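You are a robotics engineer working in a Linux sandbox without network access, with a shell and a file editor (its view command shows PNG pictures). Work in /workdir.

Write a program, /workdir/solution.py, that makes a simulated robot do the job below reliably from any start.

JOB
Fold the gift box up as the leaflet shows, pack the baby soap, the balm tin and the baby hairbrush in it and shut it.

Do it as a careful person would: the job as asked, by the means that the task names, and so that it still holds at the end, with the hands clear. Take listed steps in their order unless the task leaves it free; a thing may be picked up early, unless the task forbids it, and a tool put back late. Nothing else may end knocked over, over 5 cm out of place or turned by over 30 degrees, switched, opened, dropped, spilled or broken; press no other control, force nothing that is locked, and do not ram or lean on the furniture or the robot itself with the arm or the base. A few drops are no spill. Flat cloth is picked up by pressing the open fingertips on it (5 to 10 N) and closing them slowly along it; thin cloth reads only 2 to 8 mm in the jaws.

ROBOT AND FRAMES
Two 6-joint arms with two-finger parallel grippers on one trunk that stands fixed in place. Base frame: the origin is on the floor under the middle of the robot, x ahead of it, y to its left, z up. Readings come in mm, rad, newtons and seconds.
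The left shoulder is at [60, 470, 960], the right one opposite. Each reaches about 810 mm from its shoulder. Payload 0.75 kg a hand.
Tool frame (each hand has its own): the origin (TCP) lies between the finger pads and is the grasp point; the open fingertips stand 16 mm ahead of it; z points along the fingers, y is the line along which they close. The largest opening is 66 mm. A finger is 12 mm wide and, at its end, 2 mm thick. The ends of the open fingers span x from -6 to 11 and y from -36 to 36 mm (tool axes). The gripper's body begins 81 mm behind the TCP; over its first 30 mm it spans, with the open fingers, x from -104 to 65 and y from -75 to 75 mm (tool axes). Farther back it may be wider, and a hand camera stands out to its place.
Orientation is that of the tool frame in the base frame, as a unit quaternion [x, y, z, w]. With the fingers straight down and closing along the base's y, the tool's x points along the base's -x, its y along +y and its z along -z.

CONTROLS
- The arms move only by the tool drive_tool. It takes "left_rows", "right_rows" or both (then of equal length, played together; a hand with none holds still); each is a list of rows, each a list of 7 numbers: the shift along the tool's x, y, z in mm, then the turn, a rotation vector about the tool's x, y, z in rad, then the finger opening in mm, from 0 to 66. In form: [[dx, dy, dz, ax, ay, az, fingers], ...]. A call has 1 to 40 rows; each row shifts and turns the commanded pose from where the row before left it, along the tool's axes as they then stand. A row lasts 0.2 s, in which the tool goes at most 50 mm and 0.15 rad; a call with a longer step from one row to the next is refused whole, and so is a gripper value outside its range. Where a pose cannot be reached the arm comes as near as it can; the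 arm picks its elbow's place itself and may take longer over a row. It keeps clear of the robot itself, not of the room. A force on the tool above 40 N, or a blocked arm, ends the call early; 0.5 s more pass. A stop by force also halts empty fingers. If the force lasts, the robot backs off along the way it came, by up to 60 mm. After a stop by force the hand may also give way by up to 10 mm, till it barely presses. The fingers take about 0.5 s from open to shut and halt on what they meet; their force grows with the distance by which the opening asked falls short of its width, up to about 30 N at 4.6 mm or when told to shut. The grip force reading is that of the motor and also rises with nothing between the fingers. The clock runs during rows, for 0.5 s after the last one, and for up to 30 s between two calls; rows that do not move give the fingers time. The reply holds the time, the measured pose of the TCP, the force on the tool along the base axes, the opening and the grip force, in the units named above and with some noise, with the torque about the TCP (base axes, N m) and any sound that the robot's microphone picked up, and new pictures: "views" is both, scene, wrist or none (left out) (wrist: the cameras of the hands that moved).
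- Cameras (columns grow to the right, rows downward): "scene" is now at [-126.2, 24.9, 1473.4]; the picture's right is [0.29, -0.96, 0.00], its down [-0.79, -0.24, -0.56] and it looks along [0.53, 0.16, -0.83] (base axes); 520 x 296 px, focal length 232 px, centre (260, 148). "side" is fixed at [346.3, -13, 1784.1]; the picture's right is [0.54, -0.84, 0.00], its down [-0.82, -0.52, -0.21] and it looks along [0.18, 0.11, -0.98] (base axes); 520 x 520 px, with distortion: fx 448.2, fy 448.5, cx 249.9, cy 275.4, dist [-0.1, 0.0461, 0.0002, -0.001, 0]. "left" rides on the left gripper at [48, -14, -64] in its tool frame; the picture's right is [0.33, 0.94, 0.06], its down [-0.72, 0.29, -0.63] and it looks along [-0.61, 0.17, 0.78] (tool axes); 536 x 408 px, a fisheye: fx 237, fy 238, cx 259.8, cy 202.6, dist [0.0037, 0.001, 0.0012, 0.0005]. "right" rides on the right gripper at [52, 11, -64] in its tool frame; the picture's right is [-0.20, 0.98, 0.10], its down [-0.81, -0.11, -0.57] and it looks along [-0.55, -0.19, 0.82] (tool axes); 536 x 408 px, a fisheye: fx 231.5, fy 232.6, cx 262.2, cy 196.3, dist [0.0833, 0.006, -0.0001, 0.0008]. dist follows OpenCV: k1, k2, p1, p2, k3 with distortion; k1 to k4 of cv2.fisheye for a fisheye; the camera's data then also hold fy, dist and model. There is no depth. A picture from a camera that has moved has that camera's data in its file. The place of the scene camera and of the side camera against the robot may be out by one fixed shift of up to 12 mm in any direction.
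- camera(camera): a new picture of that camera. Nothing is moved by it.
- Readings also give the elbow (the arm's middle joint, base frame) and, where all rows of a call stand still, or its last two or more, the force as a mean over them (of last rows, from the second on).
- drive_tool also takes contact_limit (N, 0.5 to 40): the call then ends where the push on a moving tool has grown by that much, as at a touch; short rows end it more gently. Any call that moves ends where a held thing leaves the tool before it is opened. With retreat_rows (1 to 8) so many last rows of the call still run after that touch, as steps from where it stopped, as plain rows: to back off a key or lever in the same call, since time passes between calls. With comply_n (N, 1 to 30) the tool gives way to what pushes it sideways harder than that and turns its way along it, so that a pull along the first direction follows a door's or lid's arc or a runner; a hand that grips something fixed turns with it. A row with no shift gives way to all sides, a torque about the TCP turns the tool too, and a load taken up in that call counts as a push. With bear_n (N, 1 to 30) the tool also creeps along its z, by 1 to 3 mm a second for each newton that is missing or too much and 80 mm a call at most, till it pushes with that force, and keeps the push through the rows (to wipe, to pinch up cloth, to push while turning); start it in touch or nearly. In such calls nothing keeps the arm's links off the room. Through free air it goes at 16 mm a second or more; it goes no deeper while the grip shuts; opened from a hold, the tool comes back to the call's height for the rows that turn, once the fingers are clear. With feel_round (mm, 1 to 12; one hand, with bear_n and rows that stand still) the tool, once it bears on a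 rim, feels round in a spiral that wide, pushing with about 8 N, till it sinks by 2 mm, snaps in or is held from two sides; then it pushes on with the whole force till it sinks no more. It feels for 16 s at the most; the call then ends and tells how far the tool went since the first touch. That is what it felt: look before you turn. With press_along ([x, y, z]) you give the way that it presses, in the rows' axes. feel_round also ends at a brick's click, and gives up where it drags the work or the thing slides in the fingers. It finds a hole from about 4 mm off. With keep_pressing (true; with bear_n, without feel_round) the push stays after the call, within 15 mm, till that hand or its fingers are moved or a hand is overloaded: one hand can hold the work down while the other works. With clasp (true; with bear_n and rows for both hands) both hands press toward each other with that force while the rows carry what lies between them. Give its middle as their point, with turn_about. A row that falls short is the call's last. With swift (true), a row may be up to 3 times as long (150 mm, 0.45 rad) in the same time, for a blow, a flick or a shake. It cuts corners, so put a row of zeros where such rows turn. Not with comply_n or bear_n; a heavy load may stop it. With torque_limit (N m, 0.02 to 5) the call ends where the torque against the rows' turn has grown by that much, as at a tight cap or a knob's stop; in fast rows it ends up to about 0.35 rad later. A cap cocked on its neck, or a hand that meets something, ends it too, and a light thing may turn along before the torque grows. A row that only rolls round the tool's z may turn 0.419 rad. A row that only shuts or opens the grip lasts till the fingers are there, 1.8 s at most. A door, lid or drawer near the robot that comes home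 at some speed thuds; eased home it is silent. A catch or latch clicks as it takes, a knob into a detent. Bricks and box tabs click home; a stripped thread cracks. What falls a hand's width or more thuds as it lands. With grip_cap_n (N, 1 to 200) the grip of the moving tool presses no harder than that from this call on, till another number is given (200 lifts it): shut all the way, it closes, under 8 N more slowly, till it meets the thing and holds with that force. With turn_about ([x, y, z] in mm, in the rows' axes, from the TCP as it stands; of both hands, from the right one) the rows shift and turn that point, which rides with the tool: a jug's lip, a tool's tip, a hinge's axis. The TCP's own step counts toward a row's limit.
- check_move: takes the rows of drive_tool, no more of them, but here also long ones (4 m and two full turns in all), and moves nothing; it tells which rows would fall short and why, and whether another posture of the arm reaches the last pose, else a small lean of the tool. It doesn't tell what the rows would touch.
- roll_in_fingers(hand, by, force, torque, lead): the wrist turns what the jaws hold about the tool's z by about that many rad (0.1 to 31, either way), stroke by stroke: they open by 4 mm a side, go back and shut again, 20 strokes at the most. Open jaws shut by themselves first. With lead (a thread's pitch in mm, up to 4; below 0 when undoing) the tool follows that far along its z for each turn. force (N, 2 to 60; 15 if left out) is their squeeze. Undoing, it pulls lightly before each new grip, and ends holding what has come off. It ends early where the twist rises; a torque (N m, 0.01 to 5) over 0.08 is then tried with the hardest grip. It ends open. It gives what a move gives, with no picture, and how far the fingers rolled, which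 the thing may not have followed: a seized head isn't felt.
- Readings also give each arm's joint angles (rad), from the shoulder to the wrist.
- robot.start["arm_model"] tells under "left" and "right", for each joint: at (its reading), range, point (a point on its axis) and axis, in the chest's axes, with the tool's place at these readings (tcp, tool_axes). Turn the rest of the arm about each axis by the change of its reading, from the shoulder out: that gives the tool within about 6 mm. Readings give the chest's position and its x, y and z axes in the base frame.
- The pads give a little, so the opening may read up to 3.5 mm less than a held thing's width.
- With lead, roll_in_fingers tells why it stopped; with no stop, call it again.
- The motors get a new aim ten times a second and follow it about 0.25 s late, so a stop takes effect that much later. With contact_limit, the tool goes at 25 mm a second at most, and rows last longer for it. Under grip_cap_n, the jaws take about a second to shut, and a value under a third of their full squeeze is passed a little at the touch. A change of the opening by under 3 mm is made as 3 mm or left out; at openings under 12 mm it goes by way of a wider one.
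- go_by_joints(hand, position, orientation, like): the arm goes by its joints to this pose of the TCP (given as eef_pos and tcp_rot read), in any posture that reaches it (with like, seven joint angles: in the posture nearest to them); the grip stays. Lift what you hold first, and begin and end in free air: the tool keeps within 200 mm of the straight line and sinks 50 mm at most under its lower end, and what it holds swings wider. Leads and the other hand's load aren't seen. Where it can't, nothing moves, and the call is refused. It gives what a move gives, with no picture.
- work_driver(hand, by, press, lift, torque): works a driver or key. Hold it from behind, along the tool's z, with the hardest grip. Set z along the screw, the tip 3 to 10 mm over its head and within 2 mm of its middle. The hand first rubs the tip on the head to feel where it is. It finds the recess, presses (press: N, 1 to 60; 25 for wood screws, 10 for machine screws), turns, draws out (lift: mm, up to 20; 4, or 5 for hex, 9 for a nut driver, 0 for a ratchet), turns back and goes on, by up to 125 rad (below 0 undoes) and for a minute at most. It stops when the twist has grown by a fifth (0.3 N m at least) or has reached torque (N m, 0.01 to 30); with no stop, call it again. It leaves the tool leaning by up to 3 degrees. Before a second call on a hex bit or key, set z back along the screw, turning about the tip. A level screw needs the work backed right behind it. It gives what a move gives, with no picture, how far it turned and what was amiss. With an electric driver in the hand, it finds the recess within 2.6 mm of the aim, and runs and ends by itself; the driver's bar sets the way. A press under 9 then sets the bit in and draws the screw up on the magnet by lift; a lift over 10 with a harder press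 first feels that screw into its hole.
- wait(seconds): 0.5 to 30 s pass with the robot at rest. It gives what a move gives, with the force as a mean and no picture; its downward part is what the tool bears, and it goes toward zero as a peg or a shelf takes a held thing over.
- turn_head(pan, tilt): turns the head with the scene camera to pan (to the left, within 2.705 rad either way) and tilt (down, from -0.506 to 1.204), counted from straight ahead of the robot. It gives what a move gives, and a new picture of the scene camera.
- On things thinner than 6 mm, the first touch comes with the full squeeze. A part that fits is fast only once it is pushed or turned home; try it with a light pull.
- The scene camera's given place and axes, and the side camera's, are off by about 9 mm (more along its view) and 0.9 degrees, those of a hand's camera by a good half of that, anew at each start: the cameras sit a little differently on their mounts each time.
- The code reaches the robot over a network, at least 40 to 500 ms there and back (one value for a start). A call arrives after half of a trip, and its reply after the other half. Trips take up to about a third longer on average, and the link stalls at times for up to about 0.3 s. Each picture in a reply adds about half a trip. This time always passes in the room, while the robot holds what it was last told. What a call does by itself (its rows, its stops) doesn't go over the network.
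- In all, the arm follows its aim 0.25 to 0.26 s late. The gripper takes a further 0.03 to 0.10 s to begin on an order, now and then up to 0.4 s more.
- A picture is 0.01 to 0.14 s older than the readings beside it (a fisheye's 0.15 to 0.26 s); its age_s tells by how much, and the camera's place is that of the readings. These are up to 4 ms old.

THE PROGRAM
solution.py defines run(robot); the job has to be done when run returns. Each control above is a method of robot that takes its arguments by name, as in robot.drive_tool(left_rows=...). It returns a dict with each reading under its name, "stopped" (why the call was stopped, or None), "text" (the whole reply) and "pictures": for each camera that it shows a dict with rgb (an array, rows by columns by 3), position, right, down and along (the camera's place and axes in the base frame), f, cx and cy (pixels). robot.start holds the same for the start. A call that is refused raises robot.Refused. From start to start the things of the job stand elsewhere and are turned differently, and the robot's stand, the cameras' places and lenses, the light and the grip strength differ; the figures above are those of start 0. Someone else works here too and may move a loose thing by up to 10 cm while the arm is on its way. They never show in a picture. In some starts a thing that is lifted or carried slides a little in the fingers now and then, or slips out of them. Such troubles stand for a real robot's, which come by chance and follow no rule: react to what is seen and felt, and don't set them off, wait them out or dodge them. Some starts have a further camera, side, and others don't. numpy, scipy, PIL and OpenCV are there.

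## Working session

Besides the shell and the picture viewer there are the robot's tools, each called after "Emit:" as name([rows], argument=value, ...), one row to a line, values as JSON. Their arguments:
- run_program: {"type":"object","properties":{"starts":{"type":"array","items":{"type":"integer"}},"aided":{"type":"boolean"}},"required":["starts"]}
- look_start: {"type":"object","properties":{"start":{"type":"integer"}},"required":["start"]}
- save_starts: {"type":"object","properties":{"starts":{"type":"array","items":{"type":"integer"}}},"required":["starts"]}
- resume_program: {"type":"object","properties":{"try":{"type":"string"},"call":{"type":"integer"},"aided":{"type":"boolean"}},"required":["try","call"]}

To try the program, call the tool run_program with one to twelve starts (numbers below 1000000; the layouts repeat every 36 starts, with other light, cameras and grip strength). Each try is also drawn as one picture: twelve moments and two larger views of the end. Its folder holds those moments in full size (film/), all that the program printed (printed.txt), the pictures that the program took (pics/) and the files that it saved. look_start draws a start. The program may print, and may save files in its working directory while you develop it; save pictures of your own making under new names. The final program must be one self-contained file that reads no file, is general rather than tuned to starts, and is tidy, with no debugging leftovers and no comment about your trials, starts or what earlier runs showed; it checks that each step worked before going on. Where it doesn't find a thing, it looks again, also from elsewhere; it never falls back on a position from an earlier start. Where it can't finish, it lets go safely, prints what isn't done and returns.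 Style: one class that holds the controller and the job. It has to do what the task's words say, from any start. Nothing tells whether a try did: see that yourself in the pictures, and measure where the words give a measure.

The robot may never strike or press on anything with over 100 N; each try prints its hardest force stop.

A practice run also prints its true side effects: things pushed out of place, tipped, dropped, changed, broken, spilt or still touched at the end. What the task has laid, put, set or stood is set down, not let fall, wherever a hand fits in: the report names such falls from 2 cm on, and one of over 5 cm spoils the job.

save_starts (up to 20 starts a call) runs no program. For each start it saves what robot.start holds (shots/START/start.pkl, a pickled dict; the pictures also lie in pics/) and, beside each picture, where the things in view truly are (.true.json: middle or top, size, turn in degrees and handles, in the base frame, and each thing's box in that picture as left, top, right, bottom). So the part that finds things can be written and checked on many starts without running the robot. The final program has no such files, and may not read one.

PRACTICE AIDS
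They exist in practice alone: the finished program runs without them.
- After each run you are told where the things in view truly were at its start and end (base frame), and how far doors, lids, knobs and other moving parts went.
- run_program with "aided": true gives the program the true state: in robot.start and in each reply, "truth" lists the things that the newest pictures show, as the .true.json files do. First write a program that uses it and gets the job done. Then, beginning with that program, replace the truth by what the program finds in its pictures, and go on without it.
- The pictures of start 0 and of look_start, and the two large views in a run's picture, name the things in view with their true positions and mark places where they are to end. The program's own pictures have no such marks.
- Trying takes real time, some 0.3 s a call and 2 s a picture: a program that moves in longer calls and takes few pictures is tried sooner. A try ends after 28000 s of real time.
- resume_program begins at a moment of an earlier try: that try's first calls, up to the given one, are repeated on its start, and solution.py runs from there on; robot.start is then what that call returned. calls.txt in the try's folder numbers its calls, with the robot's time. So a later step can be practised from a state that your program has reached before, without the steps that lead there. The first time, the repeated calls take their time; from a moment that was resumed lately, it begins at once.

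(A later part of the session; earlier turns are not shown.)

```bash
cd /workdir; cat > tmp/m.py <<'E'
import pickle, numpy as np, cv2, json,glob,os
ims=[]
names={}
for s in sorted(int(x) for x in os.listdir('shots')):
    d=pickle.load(open(f'shots/{s}/start.pkl','rb'))
    T={}
    for f in glob.glob(f'shots/{s}/pics/*.true.json'):
        for t in json.load(open(f))['things']: T[t['name']]=t
    o=f"{s:5d} {'side' in d['pictures']:d} "
    for n in ['gift box','baby soap','balm tin','baby hairbrush','leaflet']:
        if n in T:
            t=T[n]; o+=f" | {[int(x) for x in t['centre']]} {int(t['yaw'])} t{t['tilt']}"
    print(o, T['gift box']['size'] if T['gift box']['size']!=[173,183,3] else '')
    b=T['gift box']; 
    a=np.array(T['gift box front wall']['pivot'][:2])-np.array(T['gift box lid']['centre'][:2]) if 'gift box lid' in T and 'gift box front wall' in T else None
    if a is None: continue
    yaw=np.arctan2(a[0],-a[1]); R=np.array([[np.cos(yaw),-np.sin(yaw)],[np.sin(yaw),np.cos(yaw)]])
    for n,t in T.items():
        if 'pivot' in t:
            f=lambda p:R.T@(np.array(p[:2])-b['centre'][:2])
            names.setdefault(n,[]).append(np.r_[f(t['centre']),f(t['pivot']),R.T@t['axis'][:2],f(t['handles'][0]) if 'handles' in t else [0,0],t['now'],t['shut_open']])
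        else: names.setdefault(n,[])
np.set_printoptions(precision=1,suppress=True,linewidth=200)
for n,v in names.items(): print(n,len(v),np.mean(v,0) if v else '', np.std(v,0).max() if v else '')
E
python3 tmp/m.py
```

```text
    0 1  | [522, 224, 741] -8 t0 | [442, -89, 751] 162 t0 | [439, -16, 750] -110 t0 | [566, -224, 749] 98 t0 
    1 1  | [514, 229, 744] 2 t0 | [423, -15, 753] -74 t0 | [344, 0, 752] -46 t0 | [570, -155, 752] 33 t0 
    2 1  | [236, 357, 750] 3 t0 | [406, -70, 759] 87 t0 | [359, 114, 758] 8 t0 | [505, 53, 758] -86 t0 | [603, 370, 881] -95 t0 
    3 1  | [487, 36, 740] -6 t0 | [311, -304, 749] -60 t0 | [305, -159, 749] -95 t0 | [569, -261, 748] -168 t0 
    4 1  | [519, 183, 745] -4 t0 | [393, -56, 755] -100 t0 | [338, -164, 754] 52 t0 | [471, -284, 754] 104 t0 
    5 1  | [298, 101, 736] 25 t0 | [567, -121, 745] 147 t0 | [562, -212, 745] -131 t0 | [603, 46, 744] 82 t0 | [449, 415, 867] -48 t0 
    6 1  | [440, 76, 746] -24 t0 | [308, -125, 756] 122 t0 | [457, -188, 755] 37 t0 | [615, -53, 754] -53 t0 
    7 1  | [481, 206, 731] 8 t0 | [249, -45, 741] -8 t0 | [381, -65, 741] 137 t0 | [481, -169, 740] -27 t0 
    8 1  | [402, 373, 740] 13 t0 | [348, 19, 749] -55 t0 | [355, -60, 748] 56 t0 | [481, 46, 748] 37 t0 
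    9 1  | [385, 133, 747] -22 t0 | [330, -313, 756] -120 t0 | [385, -248, 756] -62 t0 | [587, -222, 755] 140 t0 
   10 1  | [457, 162, 734] -33 t0 | [398, -198, 743] -48 t0 | [308, -98, 743] -126 t0 | [631, -112, 742] -50 t0 
   11 1  | [388, 321, 745] 29 t0 | [290, 43, 755] 77 t0 | [286, -54, 755] -76 t0 | [575, 79, 753] 2 t0 
   12 1  | [367, 269, 743] -25 t0 | [301, -88, 753] 90 t0 | [364, -12, 752] 66 t0 | [396, -142, 752] -32 t0 
   13 1  | [489, 308, 736] -8 t0 | [583, -31, 745] 43 t0 | [387, 80, 744] 80 t0 | [382, -33, 744] 150 t0 
   14 1  | [420, 139, 734] 40 t0 | [541, -210, 743] -11 t0 | [422, -203, 742] 104 t0 | [303, -136, 742] -102 t0 
   15 1  | [402, 341, 739] 25 t0 | [338, 72, 749] -100 t0 | [286, -47, 748] 97 t0 | [621, 100, 747] 166 t0 
   16 1  | [470, 182, 737] 15 t0 | [467, -102, 746] 67 t0 | [348, -249, 746] 111 t0 | [614, -257, 745] -152 t0 
   17 1  | [429, 244, 735] -11 t0 | [459, -35, 744] 61 t0 | [479, -201, 743] 120 t0 | [317, -52, 743] -146 t0 | [706, 280, 866] -94 t0 
   18 1  | [343, 221, 733] -4 t0 | [353, -39, 743] 117 t0 | [348, -127, 741] 73 t0 | [506, 29, 742] 21 t0 
   19 1  | [447, 256, 742] -15 t0 | [444, -86, 752] -55 t0 | [393, -22, 752] -114 t0 | [530, -111, 751] 96 t0 
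   20 1  | [346, 266, 742] -41 t0 | [343, 31, 752] -66 t0 | [413, -68, 752] 23 t0 | [505, 32, 751] 105 t0 
   21 1  | [413, 292, 738] -22 t0 | [402, -174, 747] 115 t0 | [335, -27, 747] 148 t0 | [570, 36, 746] 11 t0 
   22 1  | [451, 173, 741] 10 t0 | [402, -113, 751] -65 t0 | [417, -255, 750] -143 t0 | [557, -218, 749] 143 t0 
   23 1  | [427, 271, 746] 7 t0 | [330, -30, 756] -103 t0 | [508, -14, 754] -30 t0 | [525, -208, 754] -112 t0 
   24 1  | [363, 221, 744] 3 t0 | [478, -105, 752] -79 t0 | [322, -75, 753] -63 t0 | [533, -14, 752] 152 t0 
   25 1  | [366, 357, 742] 0 t0 | [355, -81, 751] 140 t0 | [480, 111, 751] -96 t0 | [551, -108, 751] -180 t0 
   26 1  | [392, 60, 737] 5 t0 | [384, -190, 747] -95 t0 | [253, -188, 747] -15 t0 | [520, -233, 746] 85 t0 
   27 1  | [401, 158, 735] -6 t0 | [316, -126, 745] 115 t0 | [496, -125, 744] 2 t0 | [629, 84, 744] 81 t0 
   28 1  | [417, 281, 743] 47 t0 | [401, -74, 752] 96 t0 | [297, -58, 752] -43 t0 | [528, -59, 751] -63 t0 
   29 1  | [457, 220, 738] 11 t0 | [372, -91, 746] 156 t0 | [296, 106, 747] 111 t0 | [511, -57, 746] -113 t0 
   30 1  | [448, 255, 742] -22 t0 | [525, 25, 751] 66 t0 | [411, -12, 752] 136 t0 | [434, -156, 751] -25 t0 
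   31 1  | [309, 390, 732] -9 t0 | [488, -38, 742] -14 t0 | [275, 20, 742] 113 t0 | [427, 117, 741] 158 t0 
   32 1  | [457, 95, 740] 14 t0 | [346, -157, 750] 79 t0 | [319, -75, 748] 162 t0 | [639, -236, 748] 158 t0 
   33 1  | [430, 196, 731] 6 t0 | [342, -104, 741] 160 t0 | [263, -75, 741] -80 t0 | [497, -104, 740] -169 t0 
   34 1  | [445, 242, 734] 45 t0 | [394, -80, 745] -141 t0 | [311, -207, 743] -152 t0 | [668, -119, 743] 167 t0 
   35 1  | [371, 126, 745] 4 t0 | [466, -284, 754] 80 t0 | [319, -122, 754] -130 t0 | [633, -150, 753] -95 t0 
   36 1  | [522, 224, 741] -8 t0 | [442, -89, 751] 162 t0 | [439, -16, 750] -110 t0 | [566, -224, 749] 98 t0 
   37 1  | [514, 229, 744] 2 t0 | [423, -15, 753] -74 t0 | [344, 0, 752] -46 t0 | [570, -155, 752] 33 t0 
   38 1  | [236, 357, 750] 3 t0 | [406, -70, 759] 87 t0 | [359, 114, 758] 8 t0 | [505, 53, 758] -86 t0 | [603, 370, 881] -95 t0 
   39 1  | [487, 36, 740] -6 t0 | [311, -304, 749] -60 t0 | [305, -159, 749] -95 t0 | [569, -261, 748] -168 t0 
   72 1  | [522, 224, 741] -8 t0 | [442, -89, 751] 162 t0 | [439, -16, 750] -110 t0 | [566, -223, 749] 98 t0 
 1000 1  | [417, 281, 743] 47 t0 | [401, -75, 752] 96 t0 | [297, -58, 752] -43 t0 | [528, -59, 751] -63 t0 
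 1001 1  | [457, 220, 738] 11 t0 | [372, -91, 746] 156 t0 | [296, 105, 747] 111 t0 | [511, -57, 746] -113 t0 
 1002 1  | [448, 255, 742] -22 t0 | [525, 25, 751] 66 t0 | [411, -12, 752] 136 t0 | [434, -156, 751] -25 t0 
50001 1  | [430, 196, 731] 6 t0 | [342, -104, 741] 160 t0 | [263, -75, 741] -80 t0 | [497, -104, 740] -169 t0 
50002 1  | [445, 242, 734] 45 t0 | [394, -80, 745] -141 t0 | [311, -207, 743] -152 t0 | [668, -119, 743] 167 t0 
gift box 0  
baby soap 0  
gift box inside 0  
balm tin 0  
baby hairbrush 0  
gift box left side 26 [-111.2   -0.1  -86.4   -0.2    0.     1.     0.     0.     0.    90.     0. ] 0.44460421416513185
gift box left front ear 29 [-111.  -117.7 -111.8  -88.3   -1.     0.  -101.2 -140.4    0.    90.     0. ] 0.43186982089317333
gift box left back ear 28 [-111.   115.6 -111.8   88.1    1.    -0.  -101.2  136.6    0.    90.     0. ] 0.4378201731392406
gift box front wall 30 [  -0.  -116.5    0.   -91.7   -1.     0.     0.     0.     0.    90.     0. ] 0.4690428980817028
gift box inner wall 29 [   0.  -171.7   -0.1 -147.5   -1.     0.     0.  -187.7    0.    90.     0. ] 0.3887243694059753
gift box wall top 29 [  -0.1 -144.3   -0.  -140.7   -1.     0.     0.     0.     0.    90.     0. ] 0.4606991932758587
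gift box back wall 30 [ -0.1 116.2  -0.1  91.5   1.   -0.    0.    0.    0.   90.    0. ] 0.4209517973172505
gift box left lid wing 16 [-101.1  230.4  -82.   227.1    0.     1.  -115.   241.7    0.    90.     0. ] 0.44750172080293227
gift box right side 30 [111.1  -0.1  86.5  -0.2  -0.   -1.    0.    0.    0.   90.    0. ] 0.4256275884696545
gift box right front ear 19 [ 110.9 -117.6  111.7  -88.2   -1.    -0.   106.7 -140.4    0.    90.     0. ] 0.4982010185597802
gift box lid 30 [  0.  227.2  -0.1 140.5   1.   -0.    0.    0.    0.   90.    0. ] 0.45520681297271226
gift box right back ear 26 [110.9 115.7 111.8  88.1   1.   -0.  106.6 136.7   0.   90.    0. ] 0.4413091818507576
leaflet 0  
gift box right lid wing 6 [100.9 230.5  81.9 227.2  -0.   -1.  114.8 241.6   0.   90.    0. ] 0.37572997170135514
```

```bash
cd /workdir; cat > lib0.py <<'E'
import numpy as np, cv2
from scipy.spatial.transform import Rotation as Rot, Slerp
def proj(c,P):
    P=np.asarray(P,float); d=P-np.asarray(c['position'])
    x=d@np.asarray(c['right']);y=d@np.asarray(c['down']);z=d@np.asarray(c['along'])
    f=c['f'];fy=c.get('fy',f)
    if c.get('model')=='fisheye':
        r=np.hypot(x,y)+1e-9; th=np.arctan2(r,z);k=c['dist']
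        td=th*(1+k[0]*th**2+k[1]*th**4+k[2]*th**6+k[3]*th**8)
        u,v=td*x/r,td*y/r
    else:
        u,v=x/z,y/z
        if 'dist' in c:
            k1,k2,p1,p2,k3=c['dist'];r2=u*u+v*v;s=1+k1*r2+k2*r2**2+k3*r2**3
            u,v=u*s+2*p1*u*v+p2*(r2+2*u*u),v*s+p1*(r2+2*v*v)+2*p2*u*v
    return np.stack([c['cx']+f*u,c['cy']+fy*v],-1)
def rect(c,o,ex,ey,w,h,sc):
    xs=(np.arange(int(w*sc))/sc-w/2);ys=(np.arange(int(h*sc))/sc-h/2)
    P=np.asarray(o)+xs[None,:,None]*np.asarray(ex)+ys[:,None,None]*np.asarray(ey)
    uv=proj(c,P).astype(np.float32)
    return cv2.remap(c['rgb'],uv[...,0],uv[...,1],cv2.INTER_CUBIC)
E
cat > solution.py <<'E'
import numpy as np, cv2
from scipy.spatial.transform import Rotation as Rot, Slerp
def pose(r,h): return np.array(r[h+'_eef_pos']), Rot.from_quat(r[h+'_tcp_rot'])
def rows(p0,R0,p1,R1,g,v=30,w=0.12):
    rv=(R0.inv()*R1).as_rotvec()
    n=int(max(1,np.ceil(np.linalg.norm(p1-p0)/v),np.ceil(np.linalg.norm(rv)/w)))
    out=[]
    for i in range(n):
        R=R0*Rot.from_rotvec(rv*i/n)
        out.append(list(R.inv().apply((p1-p0)/n))+list(rv/n)+[g])
    return out
def frame(z,x):
    z=np.array(z,float);z/=np.linalg.norm(z);x=np.array(x,float);x-=z*(x@z);x/=np.linalg.norm(x)
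    return Rot.from_matrix(np.c_[x,np.cross(z,x),z])
def run(robot):
    r=robot.start
    p,R=pose(r,'left')
    print(p)
    for i in range(3):
        r=robot.drive_tool(left_rows=[[0,0,0,0,0,0,66]]); print('zero',r['left_eef_pos'],r['left_tcp_rot'])
    for i in range(3):
        r=robot.drive_tool(left_rows=[[0,10,0,0,0,0,66]]); print('y10',r['left_eef_pos'],r['left_tcp_rot'],r['left_force'])
    for i in range(3):
        r=robot.drive_tool(left_rows=[[0,-10,0,0,0,0,66]]); print('y-10',r['left_eef_pos'],r['left_tcp_rot'],r['left_force'])
    for i in range(3):
        r=robot.drive_tool(left_rows=[[0,0,10,0,0,0,66]]); print('z10',r['left_eef_pos'],r['left_tcp_rot'],r['left_force'])
    for i in range(3):
        r=robot.drive_tool(left_rows=[[0,0,-10,0,0,0,66]]); print('z-10',r['left_eef_pos'],r['left_tcp_rot'],r['left_force'])
    print(r['text'])
    for tp in ([450,370,1000],[520,480,1010],[520,400,1010],[515,320,1010],[510,230,1010],[480,240,930],[480,380,930],[485,480,930]):
        R1=frame([0.25,0,-1],[-1,0,0]); p1=np.array(tp,float)
        r=robot.drive_tool(left_rows=rows(p,R,p1,R1,66)+[[0]*6+[66]]*2,views='wrist'); p,R=p1,R1
        print(tp,R1.as_quat(),r['text'])
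E
```

```text
(no output)
```

Emit:
run_program(starts=[2], aided=true)

```text
start 2: the program ran to its end; ended at 33 s after 23 calls; force stops 0; side effects: none; picture: runs/004_start2/film.png
truly, at the start (base frame, mm): gift box middle [236.0, 357.0, 750.0], turned 3.0 degrees; baby soap middle [406.0, -70.0, 759.0], turned 87.0 degrees; gift box inside top [235.0, 358.0, 751.0], turned 3.0 degrees; balm tin middle [359.0, 114.0, 758.0], turned 8.0 degrees; baby hairbrush middle [505.0, 53.0, 758.0], turned -86.0 degrees; gift box inner wall middle [244.0, 185.0, 750.0], turned to 0.0 degrees (shut 90.0, open 0.0); gift box wall top middle [243.0, 213.0, 750.0], turned to -0.0 degrees (shut 90.0, open 0.0); gift box front wall middle [241.0, 240.0, 750.0], turned to -0.0 degrees (shut 90.0, open 0.0); gift box right front ear middle [352.0, 245.0, 750.0], turned to -0.0 degrees (shut 90.0, open 0.0); gift box right side middle [347.0, 362.0, 750.0], turned to 0.0 degrees (shut 90.0, open 0.0); gift box right back ear middle [341.0, 478.0, 750.0], turned to 0.0 degrees (shut 90.0, open 0.0); gift box back wall middle [230.0, 473.0, 750.0], turned to -0.0 degrees (shut 90.0, open 0.0); leaflet middle [603.0, 370.0, 881.0], turned -95.0 degrees; gift box right lid wing middle [325.0, 592.0, 750.0], turned to 0.0 degrees (shut 90.0, open 0.0); gift box lid middle [224.0, 584.0, 750.0], turned to 0.0 degrees (shut 90.0, open 0.0); gift box left lid wing middle [123.0, 582.0, 750.0], turned to 0.0 degrees (shut 90.0, open 0.0)
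truly, at the end (base frame, mm): gift box middle [236.0, 357.0, 750.0], turned 3.0 degrees; baby soap middle [406.0, -70.0, 759.0], turned 87.0 degrees; gift box inside top [235.0, 358.0, 751.0], turned 3.0 degrees; balm tin middle [359.0, 114.0, 758.0], turned 8.0 degrees; baby hairbrush middle [505.0, 53.0, 758.0], turned -86.0 degrees; leaflet middle [603.0, 370.0, 881.0], turned -95.0 degrees; gift box right back ear middle [341.0, 478.0, 750.0], turned to 0.0 degrees (shut 90.0, open 0.0); gift box right side middle [347.0, 362.0, 750.0], turned to 0.0 degrees (shut 90.0, open 0.0); gift box inner wall middle [244.0, 185.0, 750.0], turned to 0.0 degrees (shut 90.0, open 0.0); gift box right lid wing middle [325.0, 592.0, 750.0], turned to 0.0 degrees (shut 90.0, open 0.0); gift box wall top middle [243.0, 213.0, 750.0], turned to -0.0 degrees (shut 90.0, open 0.0); gift box front wall middle [241.0, 240.0, 750.0], turned to -0.0 degrees (shut 90.0, open 0.0); gift box right front ear middle [352.0, 245.0, 750.0], turned to -0.0 degrees (shut 90.0, open 0.0); gift box back wall middle [230.0, 473.0, 750.0], turned to -0.0 degrees (shut 90.0, open 0.0); gift box lid middle [224.0, 584.0, 750.0], turned to 0.0 degrees (shut 90.0, open 0.0); gift box lid flap middle [219.0, 690.0, 750.0], turned to 0.0 degrees (shut 90.0, open 0.0)
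truly, parts that move: gift box inner wall turns from 90 (shut) to 0 (open) degrees: 0 at the start, 0 to 0 on the way, 0 at the end; gift box wall top turns from 90 (shut) to 0 (open) degrees: -0 at the start, -0 to -0 on the way, -0 at the end; gift box front wall turns from 90 (shut) to 0 (open) degrees: -0 at the start, -0 to -0 on the way, -0 at the end; gift box right front ear turns from 90 (shut) to 0 (open) degrees: -0 at the start, -0 to -0 on the way, -0 at the end; gift box right side turns from 90 (shut) to 0 (open) degrees: 0 at the start, 0 to 0 on the way, 0 at the end; gift box right back ear turns from 90 (shut) to 0 (open) degrees: 0 at the start, 0 to 0 on the way, 0 at the end; gift box back wall turns from 90 (shut) to 0 (open) degrees: -0 at the start, -0 to -0 on the way, -0 at the end; gift box right lid wing turns from 90 (shut) to 0 (open) degrees: 0 at the start, 0 to 0 on the way, 0 at the end
559, 0.351, 0.0, 1.574, -0.145, 1.033, 0.618]
left_elbow: [195.0, 386.1, 1221.0]
right_eef_pos: [286.1, 26.7, 952.9]
right_tcp_rot: [-0.002, 1.0, -0.008, -0.005]
right_force: [0.6, 0.2, 1.0]
right_mean force: [0.15, 0.58, 0.13]
right_wrist_torque: [0.02, 0.01, 0.0]
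right_grip_width: 66.1
right_gripper_force: 0.0
right_joint angles: [1.143, 0.759, 0.0, 0.757, 0.003, 1.642, 1.138]
right_elbow: [164.0, -242.9, 1137.1]
left joints allow a turn about the tool's z of: [3.665, -2.443]
chest position: [0.0, -0.1, 959.8]
chest axes: [[1.0, 0.0, 0.0], [0.0, 1.0, 0.0], [0.0, 0.0, 1.0]]
head pan, tilt: [0.323, 0.963]
[480, 380, 930] [0.         0.99250756 0.         0.12218326] clock: 30.7
left_eef_pos: [479.8, 378.3, 925.2]
left_tcp_rot: [0.001, 0.994, 0.001, 0.112]
left_force: [3.9, -0.6, -0.3]
left_mean force: [2.8, -0.58, -0.52]
left_wrist_torque: [0.01, 0.07, 0.04]
left_grip_width: 66.1
left_gripper_force: 0.0
left_joint angles: [0.241, 0.183, 0.0, 1.813, -0.068, 0.927, 0.274]
left_elbow: [170.2, 442.9, 1244.0]
right_eef_pos: [286.1, 26.7, 952.9]
right_tcp_rot: [-0.002, 1.0, -0.008, -0.005]
right_force: [0.6, 0.7, 1.1]
right_mean force: [0.49, 1.38, 0.61]
right_wrist_torque: [-0.02, -0.01, 0.0]
right_grip_width: 66.1
right_gripper_force: 0.1
right_joint angles: [1.143, 0.759, 0.0, 0.757, 0.003, 1.642, 1.138]
right_elbow: [164.0, -242.9, 1137.1]
left joints allow a turn about the tool's z of: [3.316, -2.793]
chest position: [0.0, -0.1, 959.8]
chest axes: [[1.0, 0.0, 0.0], [0.0, 1.0, 0.0], [0.0, 0.0, 1.0]]
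head pan, tilt: [0.323, 0.963]
[485, 480, 930] [0.         0.99250756 0.         0.12218326] clock: 33.0
left_eef_pos: [484.4, 478.6, 926.1]
left_tcp_rot: [0.001, 0.994, -0.004, 0.113]
left_force: [2.1, 0.4, -0.4]
left_mean force: [2.57, 0.21, -0.42]
left_wrist_torque: [0.02, 0.06, -0.02]
left_grip_width: 66.1
left_gripper_force: 0.0
left_joint angles: [-0.026, 0.162, 0.0, 1.841, 0.016, 0.913, -0.038]
left_elbow: [167.0, 473.1, 1245.8]
right_eef_pos: [286.1, 26.7, 952.9]
right_tcp_rot: [-0.002, 1.0, -0.008, -0.005]
right_force: [-0.2, 1.0, -0.5]
right_mean force: [0.48, 0.86, 0.18]
right_wrist_torque: [-0.03, 0.02, -0.01]
right_grip_width: 66.1
right_gripper_force: 0.0
right_joint angles: [1.143, 0.759, 0.0, 0.757, 0.003, 1.642, 1.138]
right_elbow: [164.0, -242.9, 1137.1]
left joints allow a turn about the tool's z of: [2.967, -2.967]
chest position: [0.0, -0.1, 959.8]
chest axes: [[1.0, 0.0, 0.0], [0.0, 1.0, 0.0], [0.0, 0.0, 1.0]]
head pan, tilt: [0.323, 0.963]
```

```bash
cd /workdir; ls runs runs/004_start2 runs/004_start2/*/; head -20 runs/004_start2/printed.txt; grep -A2 '^\[' runs/004_start2/printed.txt; cat runs/004_start2/calls.txt | cut -c1-200 | tail -5; python3 -c "
import cv2,glob,numpy as np
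f=sorted(glob.glob('runs/004_start2/pics/*left*.png'));print(f)
I=[cv2.imread(x) for x in f][-8:]
I.append(I[0]*0)
cv2.imwrite('tmp/a.png',np.vstack([np.hstack(I[i*3:i*3+3]) for i in range(3)]))"
```

```text
runs:
004_start2

runs/004_start2:
calls.txt
film
film.png
pics
printed.txt
solution.py

runs/004_start2/film/:
00_0s.png
01_5s.png
02_5s.png
03_10s.png
04_10s.png
05_15s.png
06_15s.png
07_22s.png
08_22s.png
09_28s.png
10_28s.png
11_33s.png

runs/004_start2/pics/:
000_left.json
000_left.png
000_right.json
000_right.png
000_scene.json
000_scene.png
000_side.json
000_side.png
019_left.json
019_left.png
020_left.json
020_left.png
021_left.json
021_left.png
023_left.json
023_left.png
024_left.json
024_left.png
025_left.json
025_left.png
027_left.json
027_left.png
028_left.json
028_left.png
[ 310.   323.3 1061.7]
zero [309.9, 323.3, 1061.7] [0.0, 1.0, 0.003, -0.006]
zero [309.9, 323.3, 1061.7] [0.0, 1.0, 0.003, -0.006]
zero [309.9, 323.3, 1061.7] [0.0, 1.0, 0.003, -0.006]
y10 [311.3, 331.1, 1060.3] [0.0, 1.0, 0.003, -0.008] [1.0, -1.6, 1.5]
y10 [310.6, 341.8, 1060.1] [0.0, 1.0, 0.003, -0.009] [1.3, -0.8, 0.9]
y10 [311.2, 351.6, 1060.0] [0.0, 1.0, 0.003, -0.009] [2.1, -0.6, 1.2]
y-10 [307.8, 344.3, 1059.6] [0.0, 1.0, 0.003, -0.009] [-0.6, 0.9, -0.8]
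y-10 [306.7, 335.9, 1059.7] [0.0, 1.0, 0.004, -0.009] [-1.7, 0.9, -0.6]
y-10 [307.2, 325.6, 1059.6] [0.001, 1.0, 0.004, -0.009] [-1.4, 0.2, -0.8]
z10 [309.8, 324.0, 1054.9] [0.0, 1.0, 0.002, -0.003] [-0.5, -0.5, 0.9]
z10 [310.5, 323.8, 1045.2] [0.0, 1.0, 0.001, -0.003] [0.8, -0.6, 1.1]
z10 [310.6, 322.9, 1035.4] [0.0, 1.0, 0.001, -0.003] [0.9, -0.9, 0.5]
z-10 [309.2, 323.7, 1040.2] [0.0, 1.0, 0.005, -0.008] [-1.0, 1.2, 0.2]
z-10 [309.9, 323.2, 1049.4] [0.0, 1.0, 0.004, -0.007] [-0.6, 1.4, -1.5]
z-10 [309.8, 323.5, 1058.8] [0.001, 1.0, 0.005, -0.009] [-1.6, 0.3, -0.3]
clock: 15.3
left_eef_pos: [309.8, 323.5, 1058.8]
left_tcp_rot: [0.001, 1.0, 0.005, -0.009]
left_force: [-1.6, 0.3, -0.3]
[ 310.   323.3 1061.7]
zero [309.9, 323.3, 1061.7] [0.0, 1.0, 0.003, -0.006]
zero [309.9, 323.3, 1061.7] [0.0, 1.0, 0.003, -0.006]
--
[450, 370, 1000] [0.         0.99250756 0.         0.12218326] clock: 17.8
left_eef_pos: [446.6, 367.0, 1000.5]
left_tcp_rot: [0.002, 0.993, 0.0, 0.117]
--
[520, 480, 1010] [0.         0.99250756 0.         0.12218326] clock: 20.2
left_eef_pos: [516.5, 478.4, 1008.5]
left_tcp_rot: [0.0, 0.993, -0.003, 0.119]
--
[520, 400, 1010] [0.         0.99250756 0.         0.12218326] clock: 22.2
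left_eef_pos: [519.2, 399.9, 1009.5]
left_tcp_rot: [0.002, 0.993, -0.004, 0.119]
--
[515, 320, 1010] [0.         0.99250756 0.         0.12218326] clock: 24.2
left_eef_pos: [516.1, 319.0, 1010.5]
left_tcp_rot: [0.003, 0.993, -0.003, 0.119]
--
[510, 230, 1010] [0.         0.99250756 0.         0.12218326] clock: 26.4
left_eef_pos: [508.7, 229.5, 1007.5]
left_tcp_rot: [0.003, 0.993, -0.001, 0.119]
--
[480, 240, 930] [0.         0.99250756 0.         0.12218326] clock: 28.4
left_eef_pos: [478.1, 238.5, 922.1]
left_tcp_rot: [0.001, 0.994, 0.004, 0.112]
--
[480, 380, 930] [0.         0.99250756 0.         0.12218326] clock: 30.7
left_eef_pos: [479.8, 378.3, 925.2]
left_tcp_rot: [0.001, 0.994, 0.001, 0.112]
--
[485, 480, 930] [0.         0.99250756 0.         0.12218326] clock: 33.0
left_eef_pos: [484.4, 478.6, 926.1]
left_tcp_rot: [0.001, 0.994, -0.004, 0.113]
19 24.2 s drive_tool
20 26.4 s drive_tool
21 28.4 s drive_tool
22 30.7 s drive_tool
23 33.0 s drive_tool
['runs/004_start2/pics/000_left.png', 'runs/004_start2/pics/019_left.png', 'runs/004_start2/pics/020_left.png', 'runs/004_start2/pics/021_left.png', 'runs/004_start2/pics/023_left.png', 'runs/004_start2/pics/024_left.png', 'runs/004_start2/pics/025_left.png', 'runs/004_start2/pics/027_left.png', 'runs/004_start2/pics/028_left.png']
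```

View /workdir/tmp/a.png

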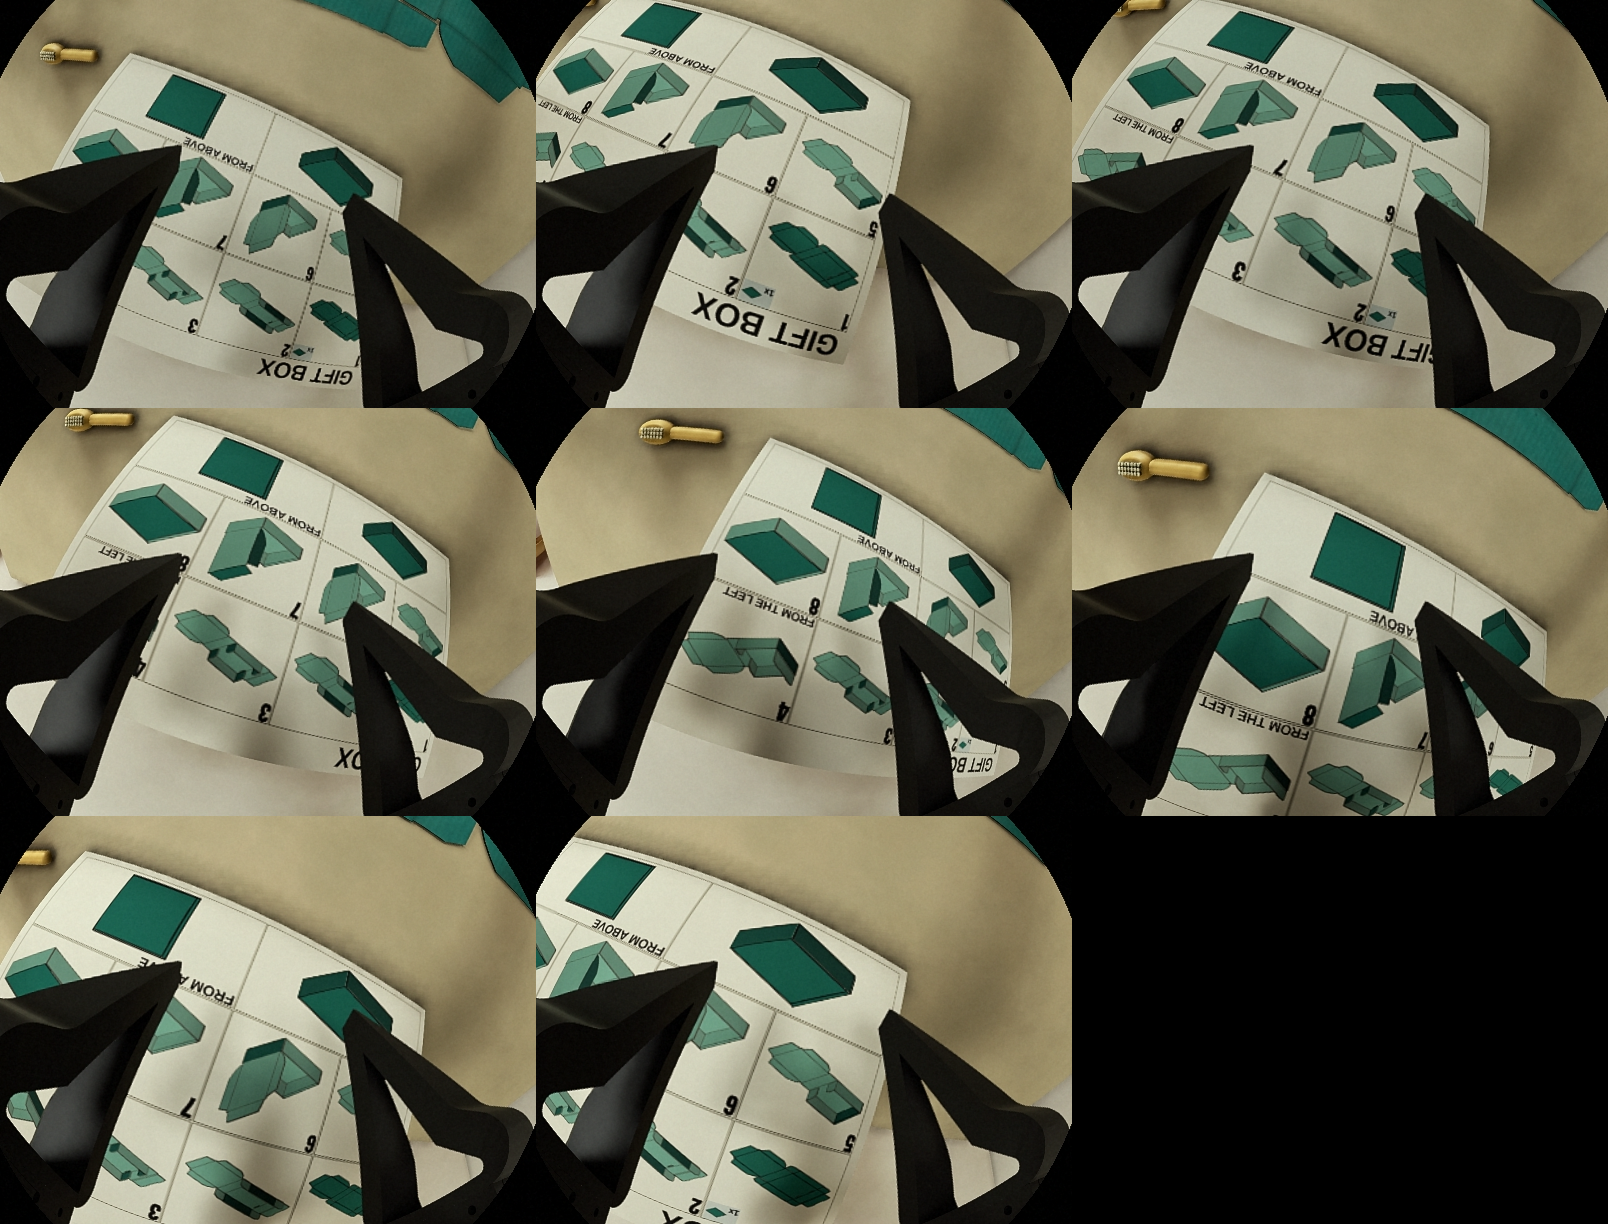

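View /workdir/runs/004_start2/film.png

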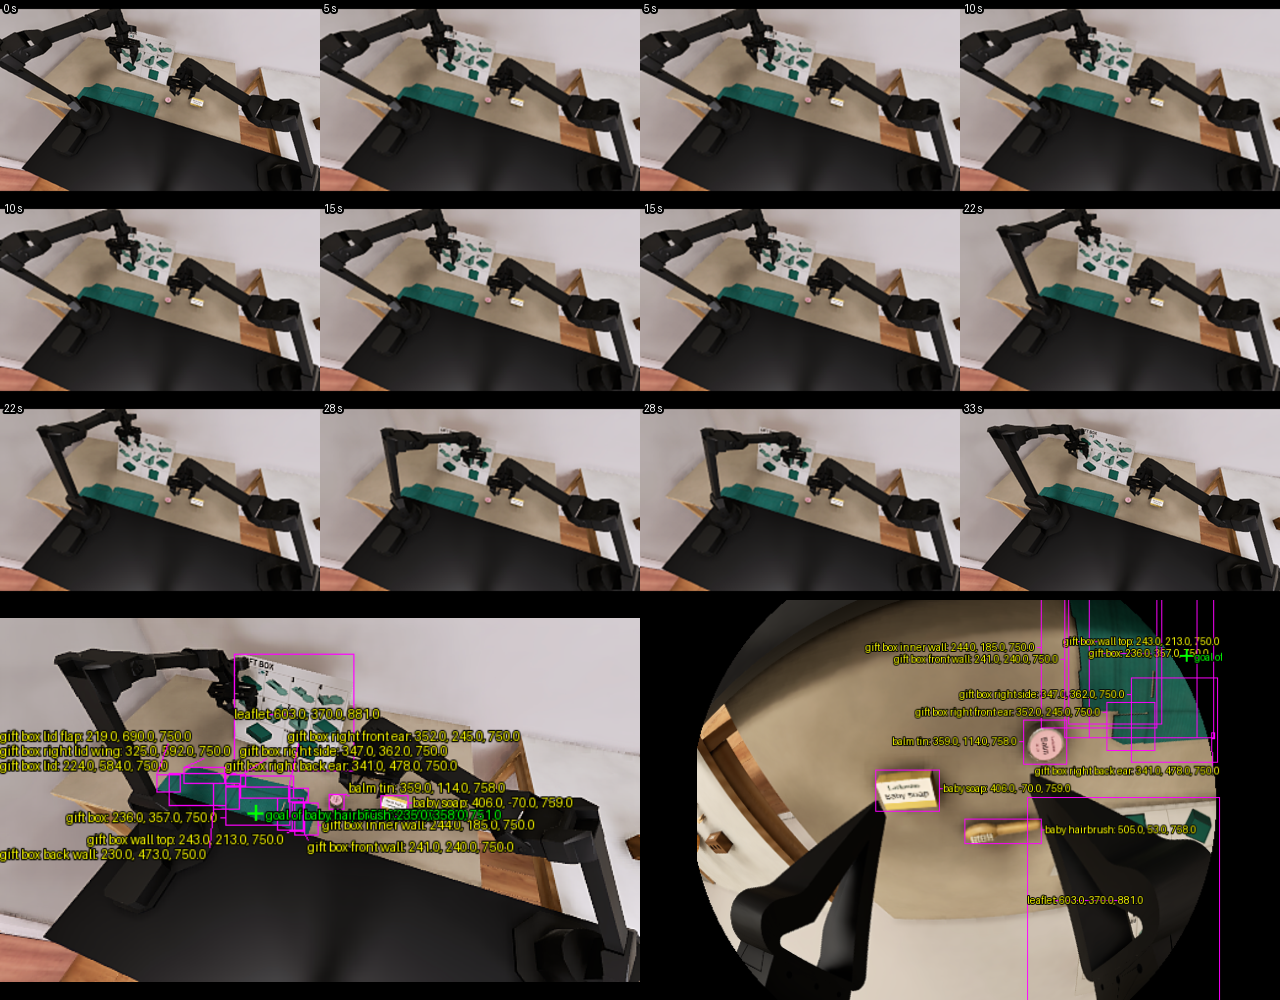

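```bash
cd /workdir; cat > tmp/l.py <<'E'
import sys;sys.path.insert(0,'.')
from lib0 import *
import json
def load(p):
    c=json.load(open(p+'.json'));c['rgb']=cv2.imread(p+'.png');return c
yaw=np.radians(-5)
ex=np.array([np.sin(yaw),-np.cos(yaw),0]);up=np.array([193*np.cos(yaw),193*np.sin(yaw),265.]);up/=np.linalg.norm(up)
o=np.array([603,370,881])
def cell(n,u,v):
    return rect(load(f'runs/004_start2/pics/{n:03d}_left'),o+ex*u-up*v,ex,-up,130,130,3)
cs=[cell(20,-150,-60),cell(21,-50,-60),cell(23,50,-60),cell(24,150,-60),cell(28,-150,25),cell(27,-50,25),cell(23,50,25),cell(25,150,25)]
cv2.imwrite('tmp/a.png',np.vstack([np.hstack(cs[:4]),np.hstack(cs[4:]),np.hstack([cell(28,-100,110),cell(25,100,110),cell(27,-50,-60),cell(25,50,25)])]))
E
python3 tmp/l.py
```

```text
(no output)
```

View /workdir/tmp/a.png

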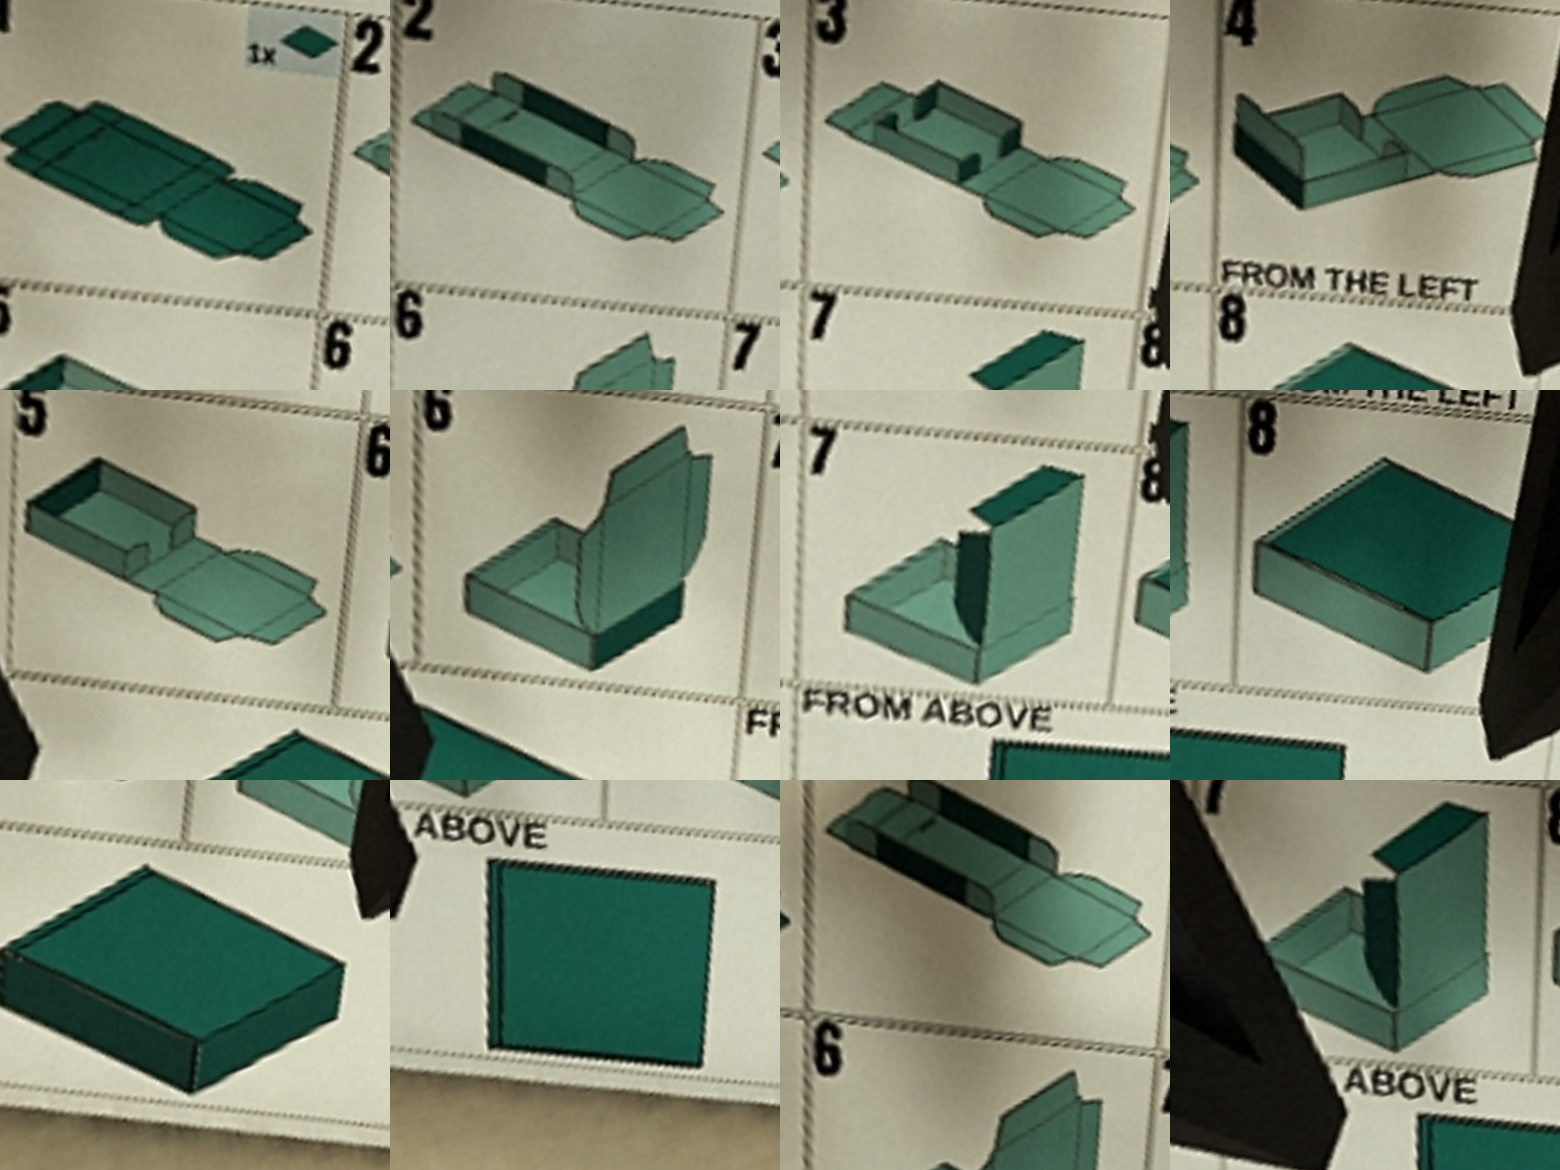

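```bash
cd /workdir; pip list 2>/dev/null | head -30; cat > tmp/t.py <<'E'
import sys;sys.path.insert(0,'.')
from lib0 import *
import pickle
I=[]
for s in range(36):
    d=pickle.load(open(f'shots/{s}/start.pkl','rb'))
    sc=0.2
    im=rect(d['pictures']['side'],[500,150,740],[0,-1,0],[-1,0,0],1400,1100,sc)[:,:,::-1].copy()
    P=lambda x,y:(int((700-(y-150))*sc),int((550-(x-500))*sc))
    for y in(470,-470):
        cv2.circle(im,P(60,y),int(700*sc),(0,0,255),1)
    cv2.drawMarker(im,P(400,0),(255,0,0),0,8)
    cv2.putText(im,str(s),(5,210),0,0.5,(0,255,255),1)
    I.append(im)
cv2.imwrite('tmp/a.png',np.vstack([np.hstack(I[i*6:i*6+6]) for i in range(6)]))
E
python3 tmp/t.py
```

```text
(no output)
```

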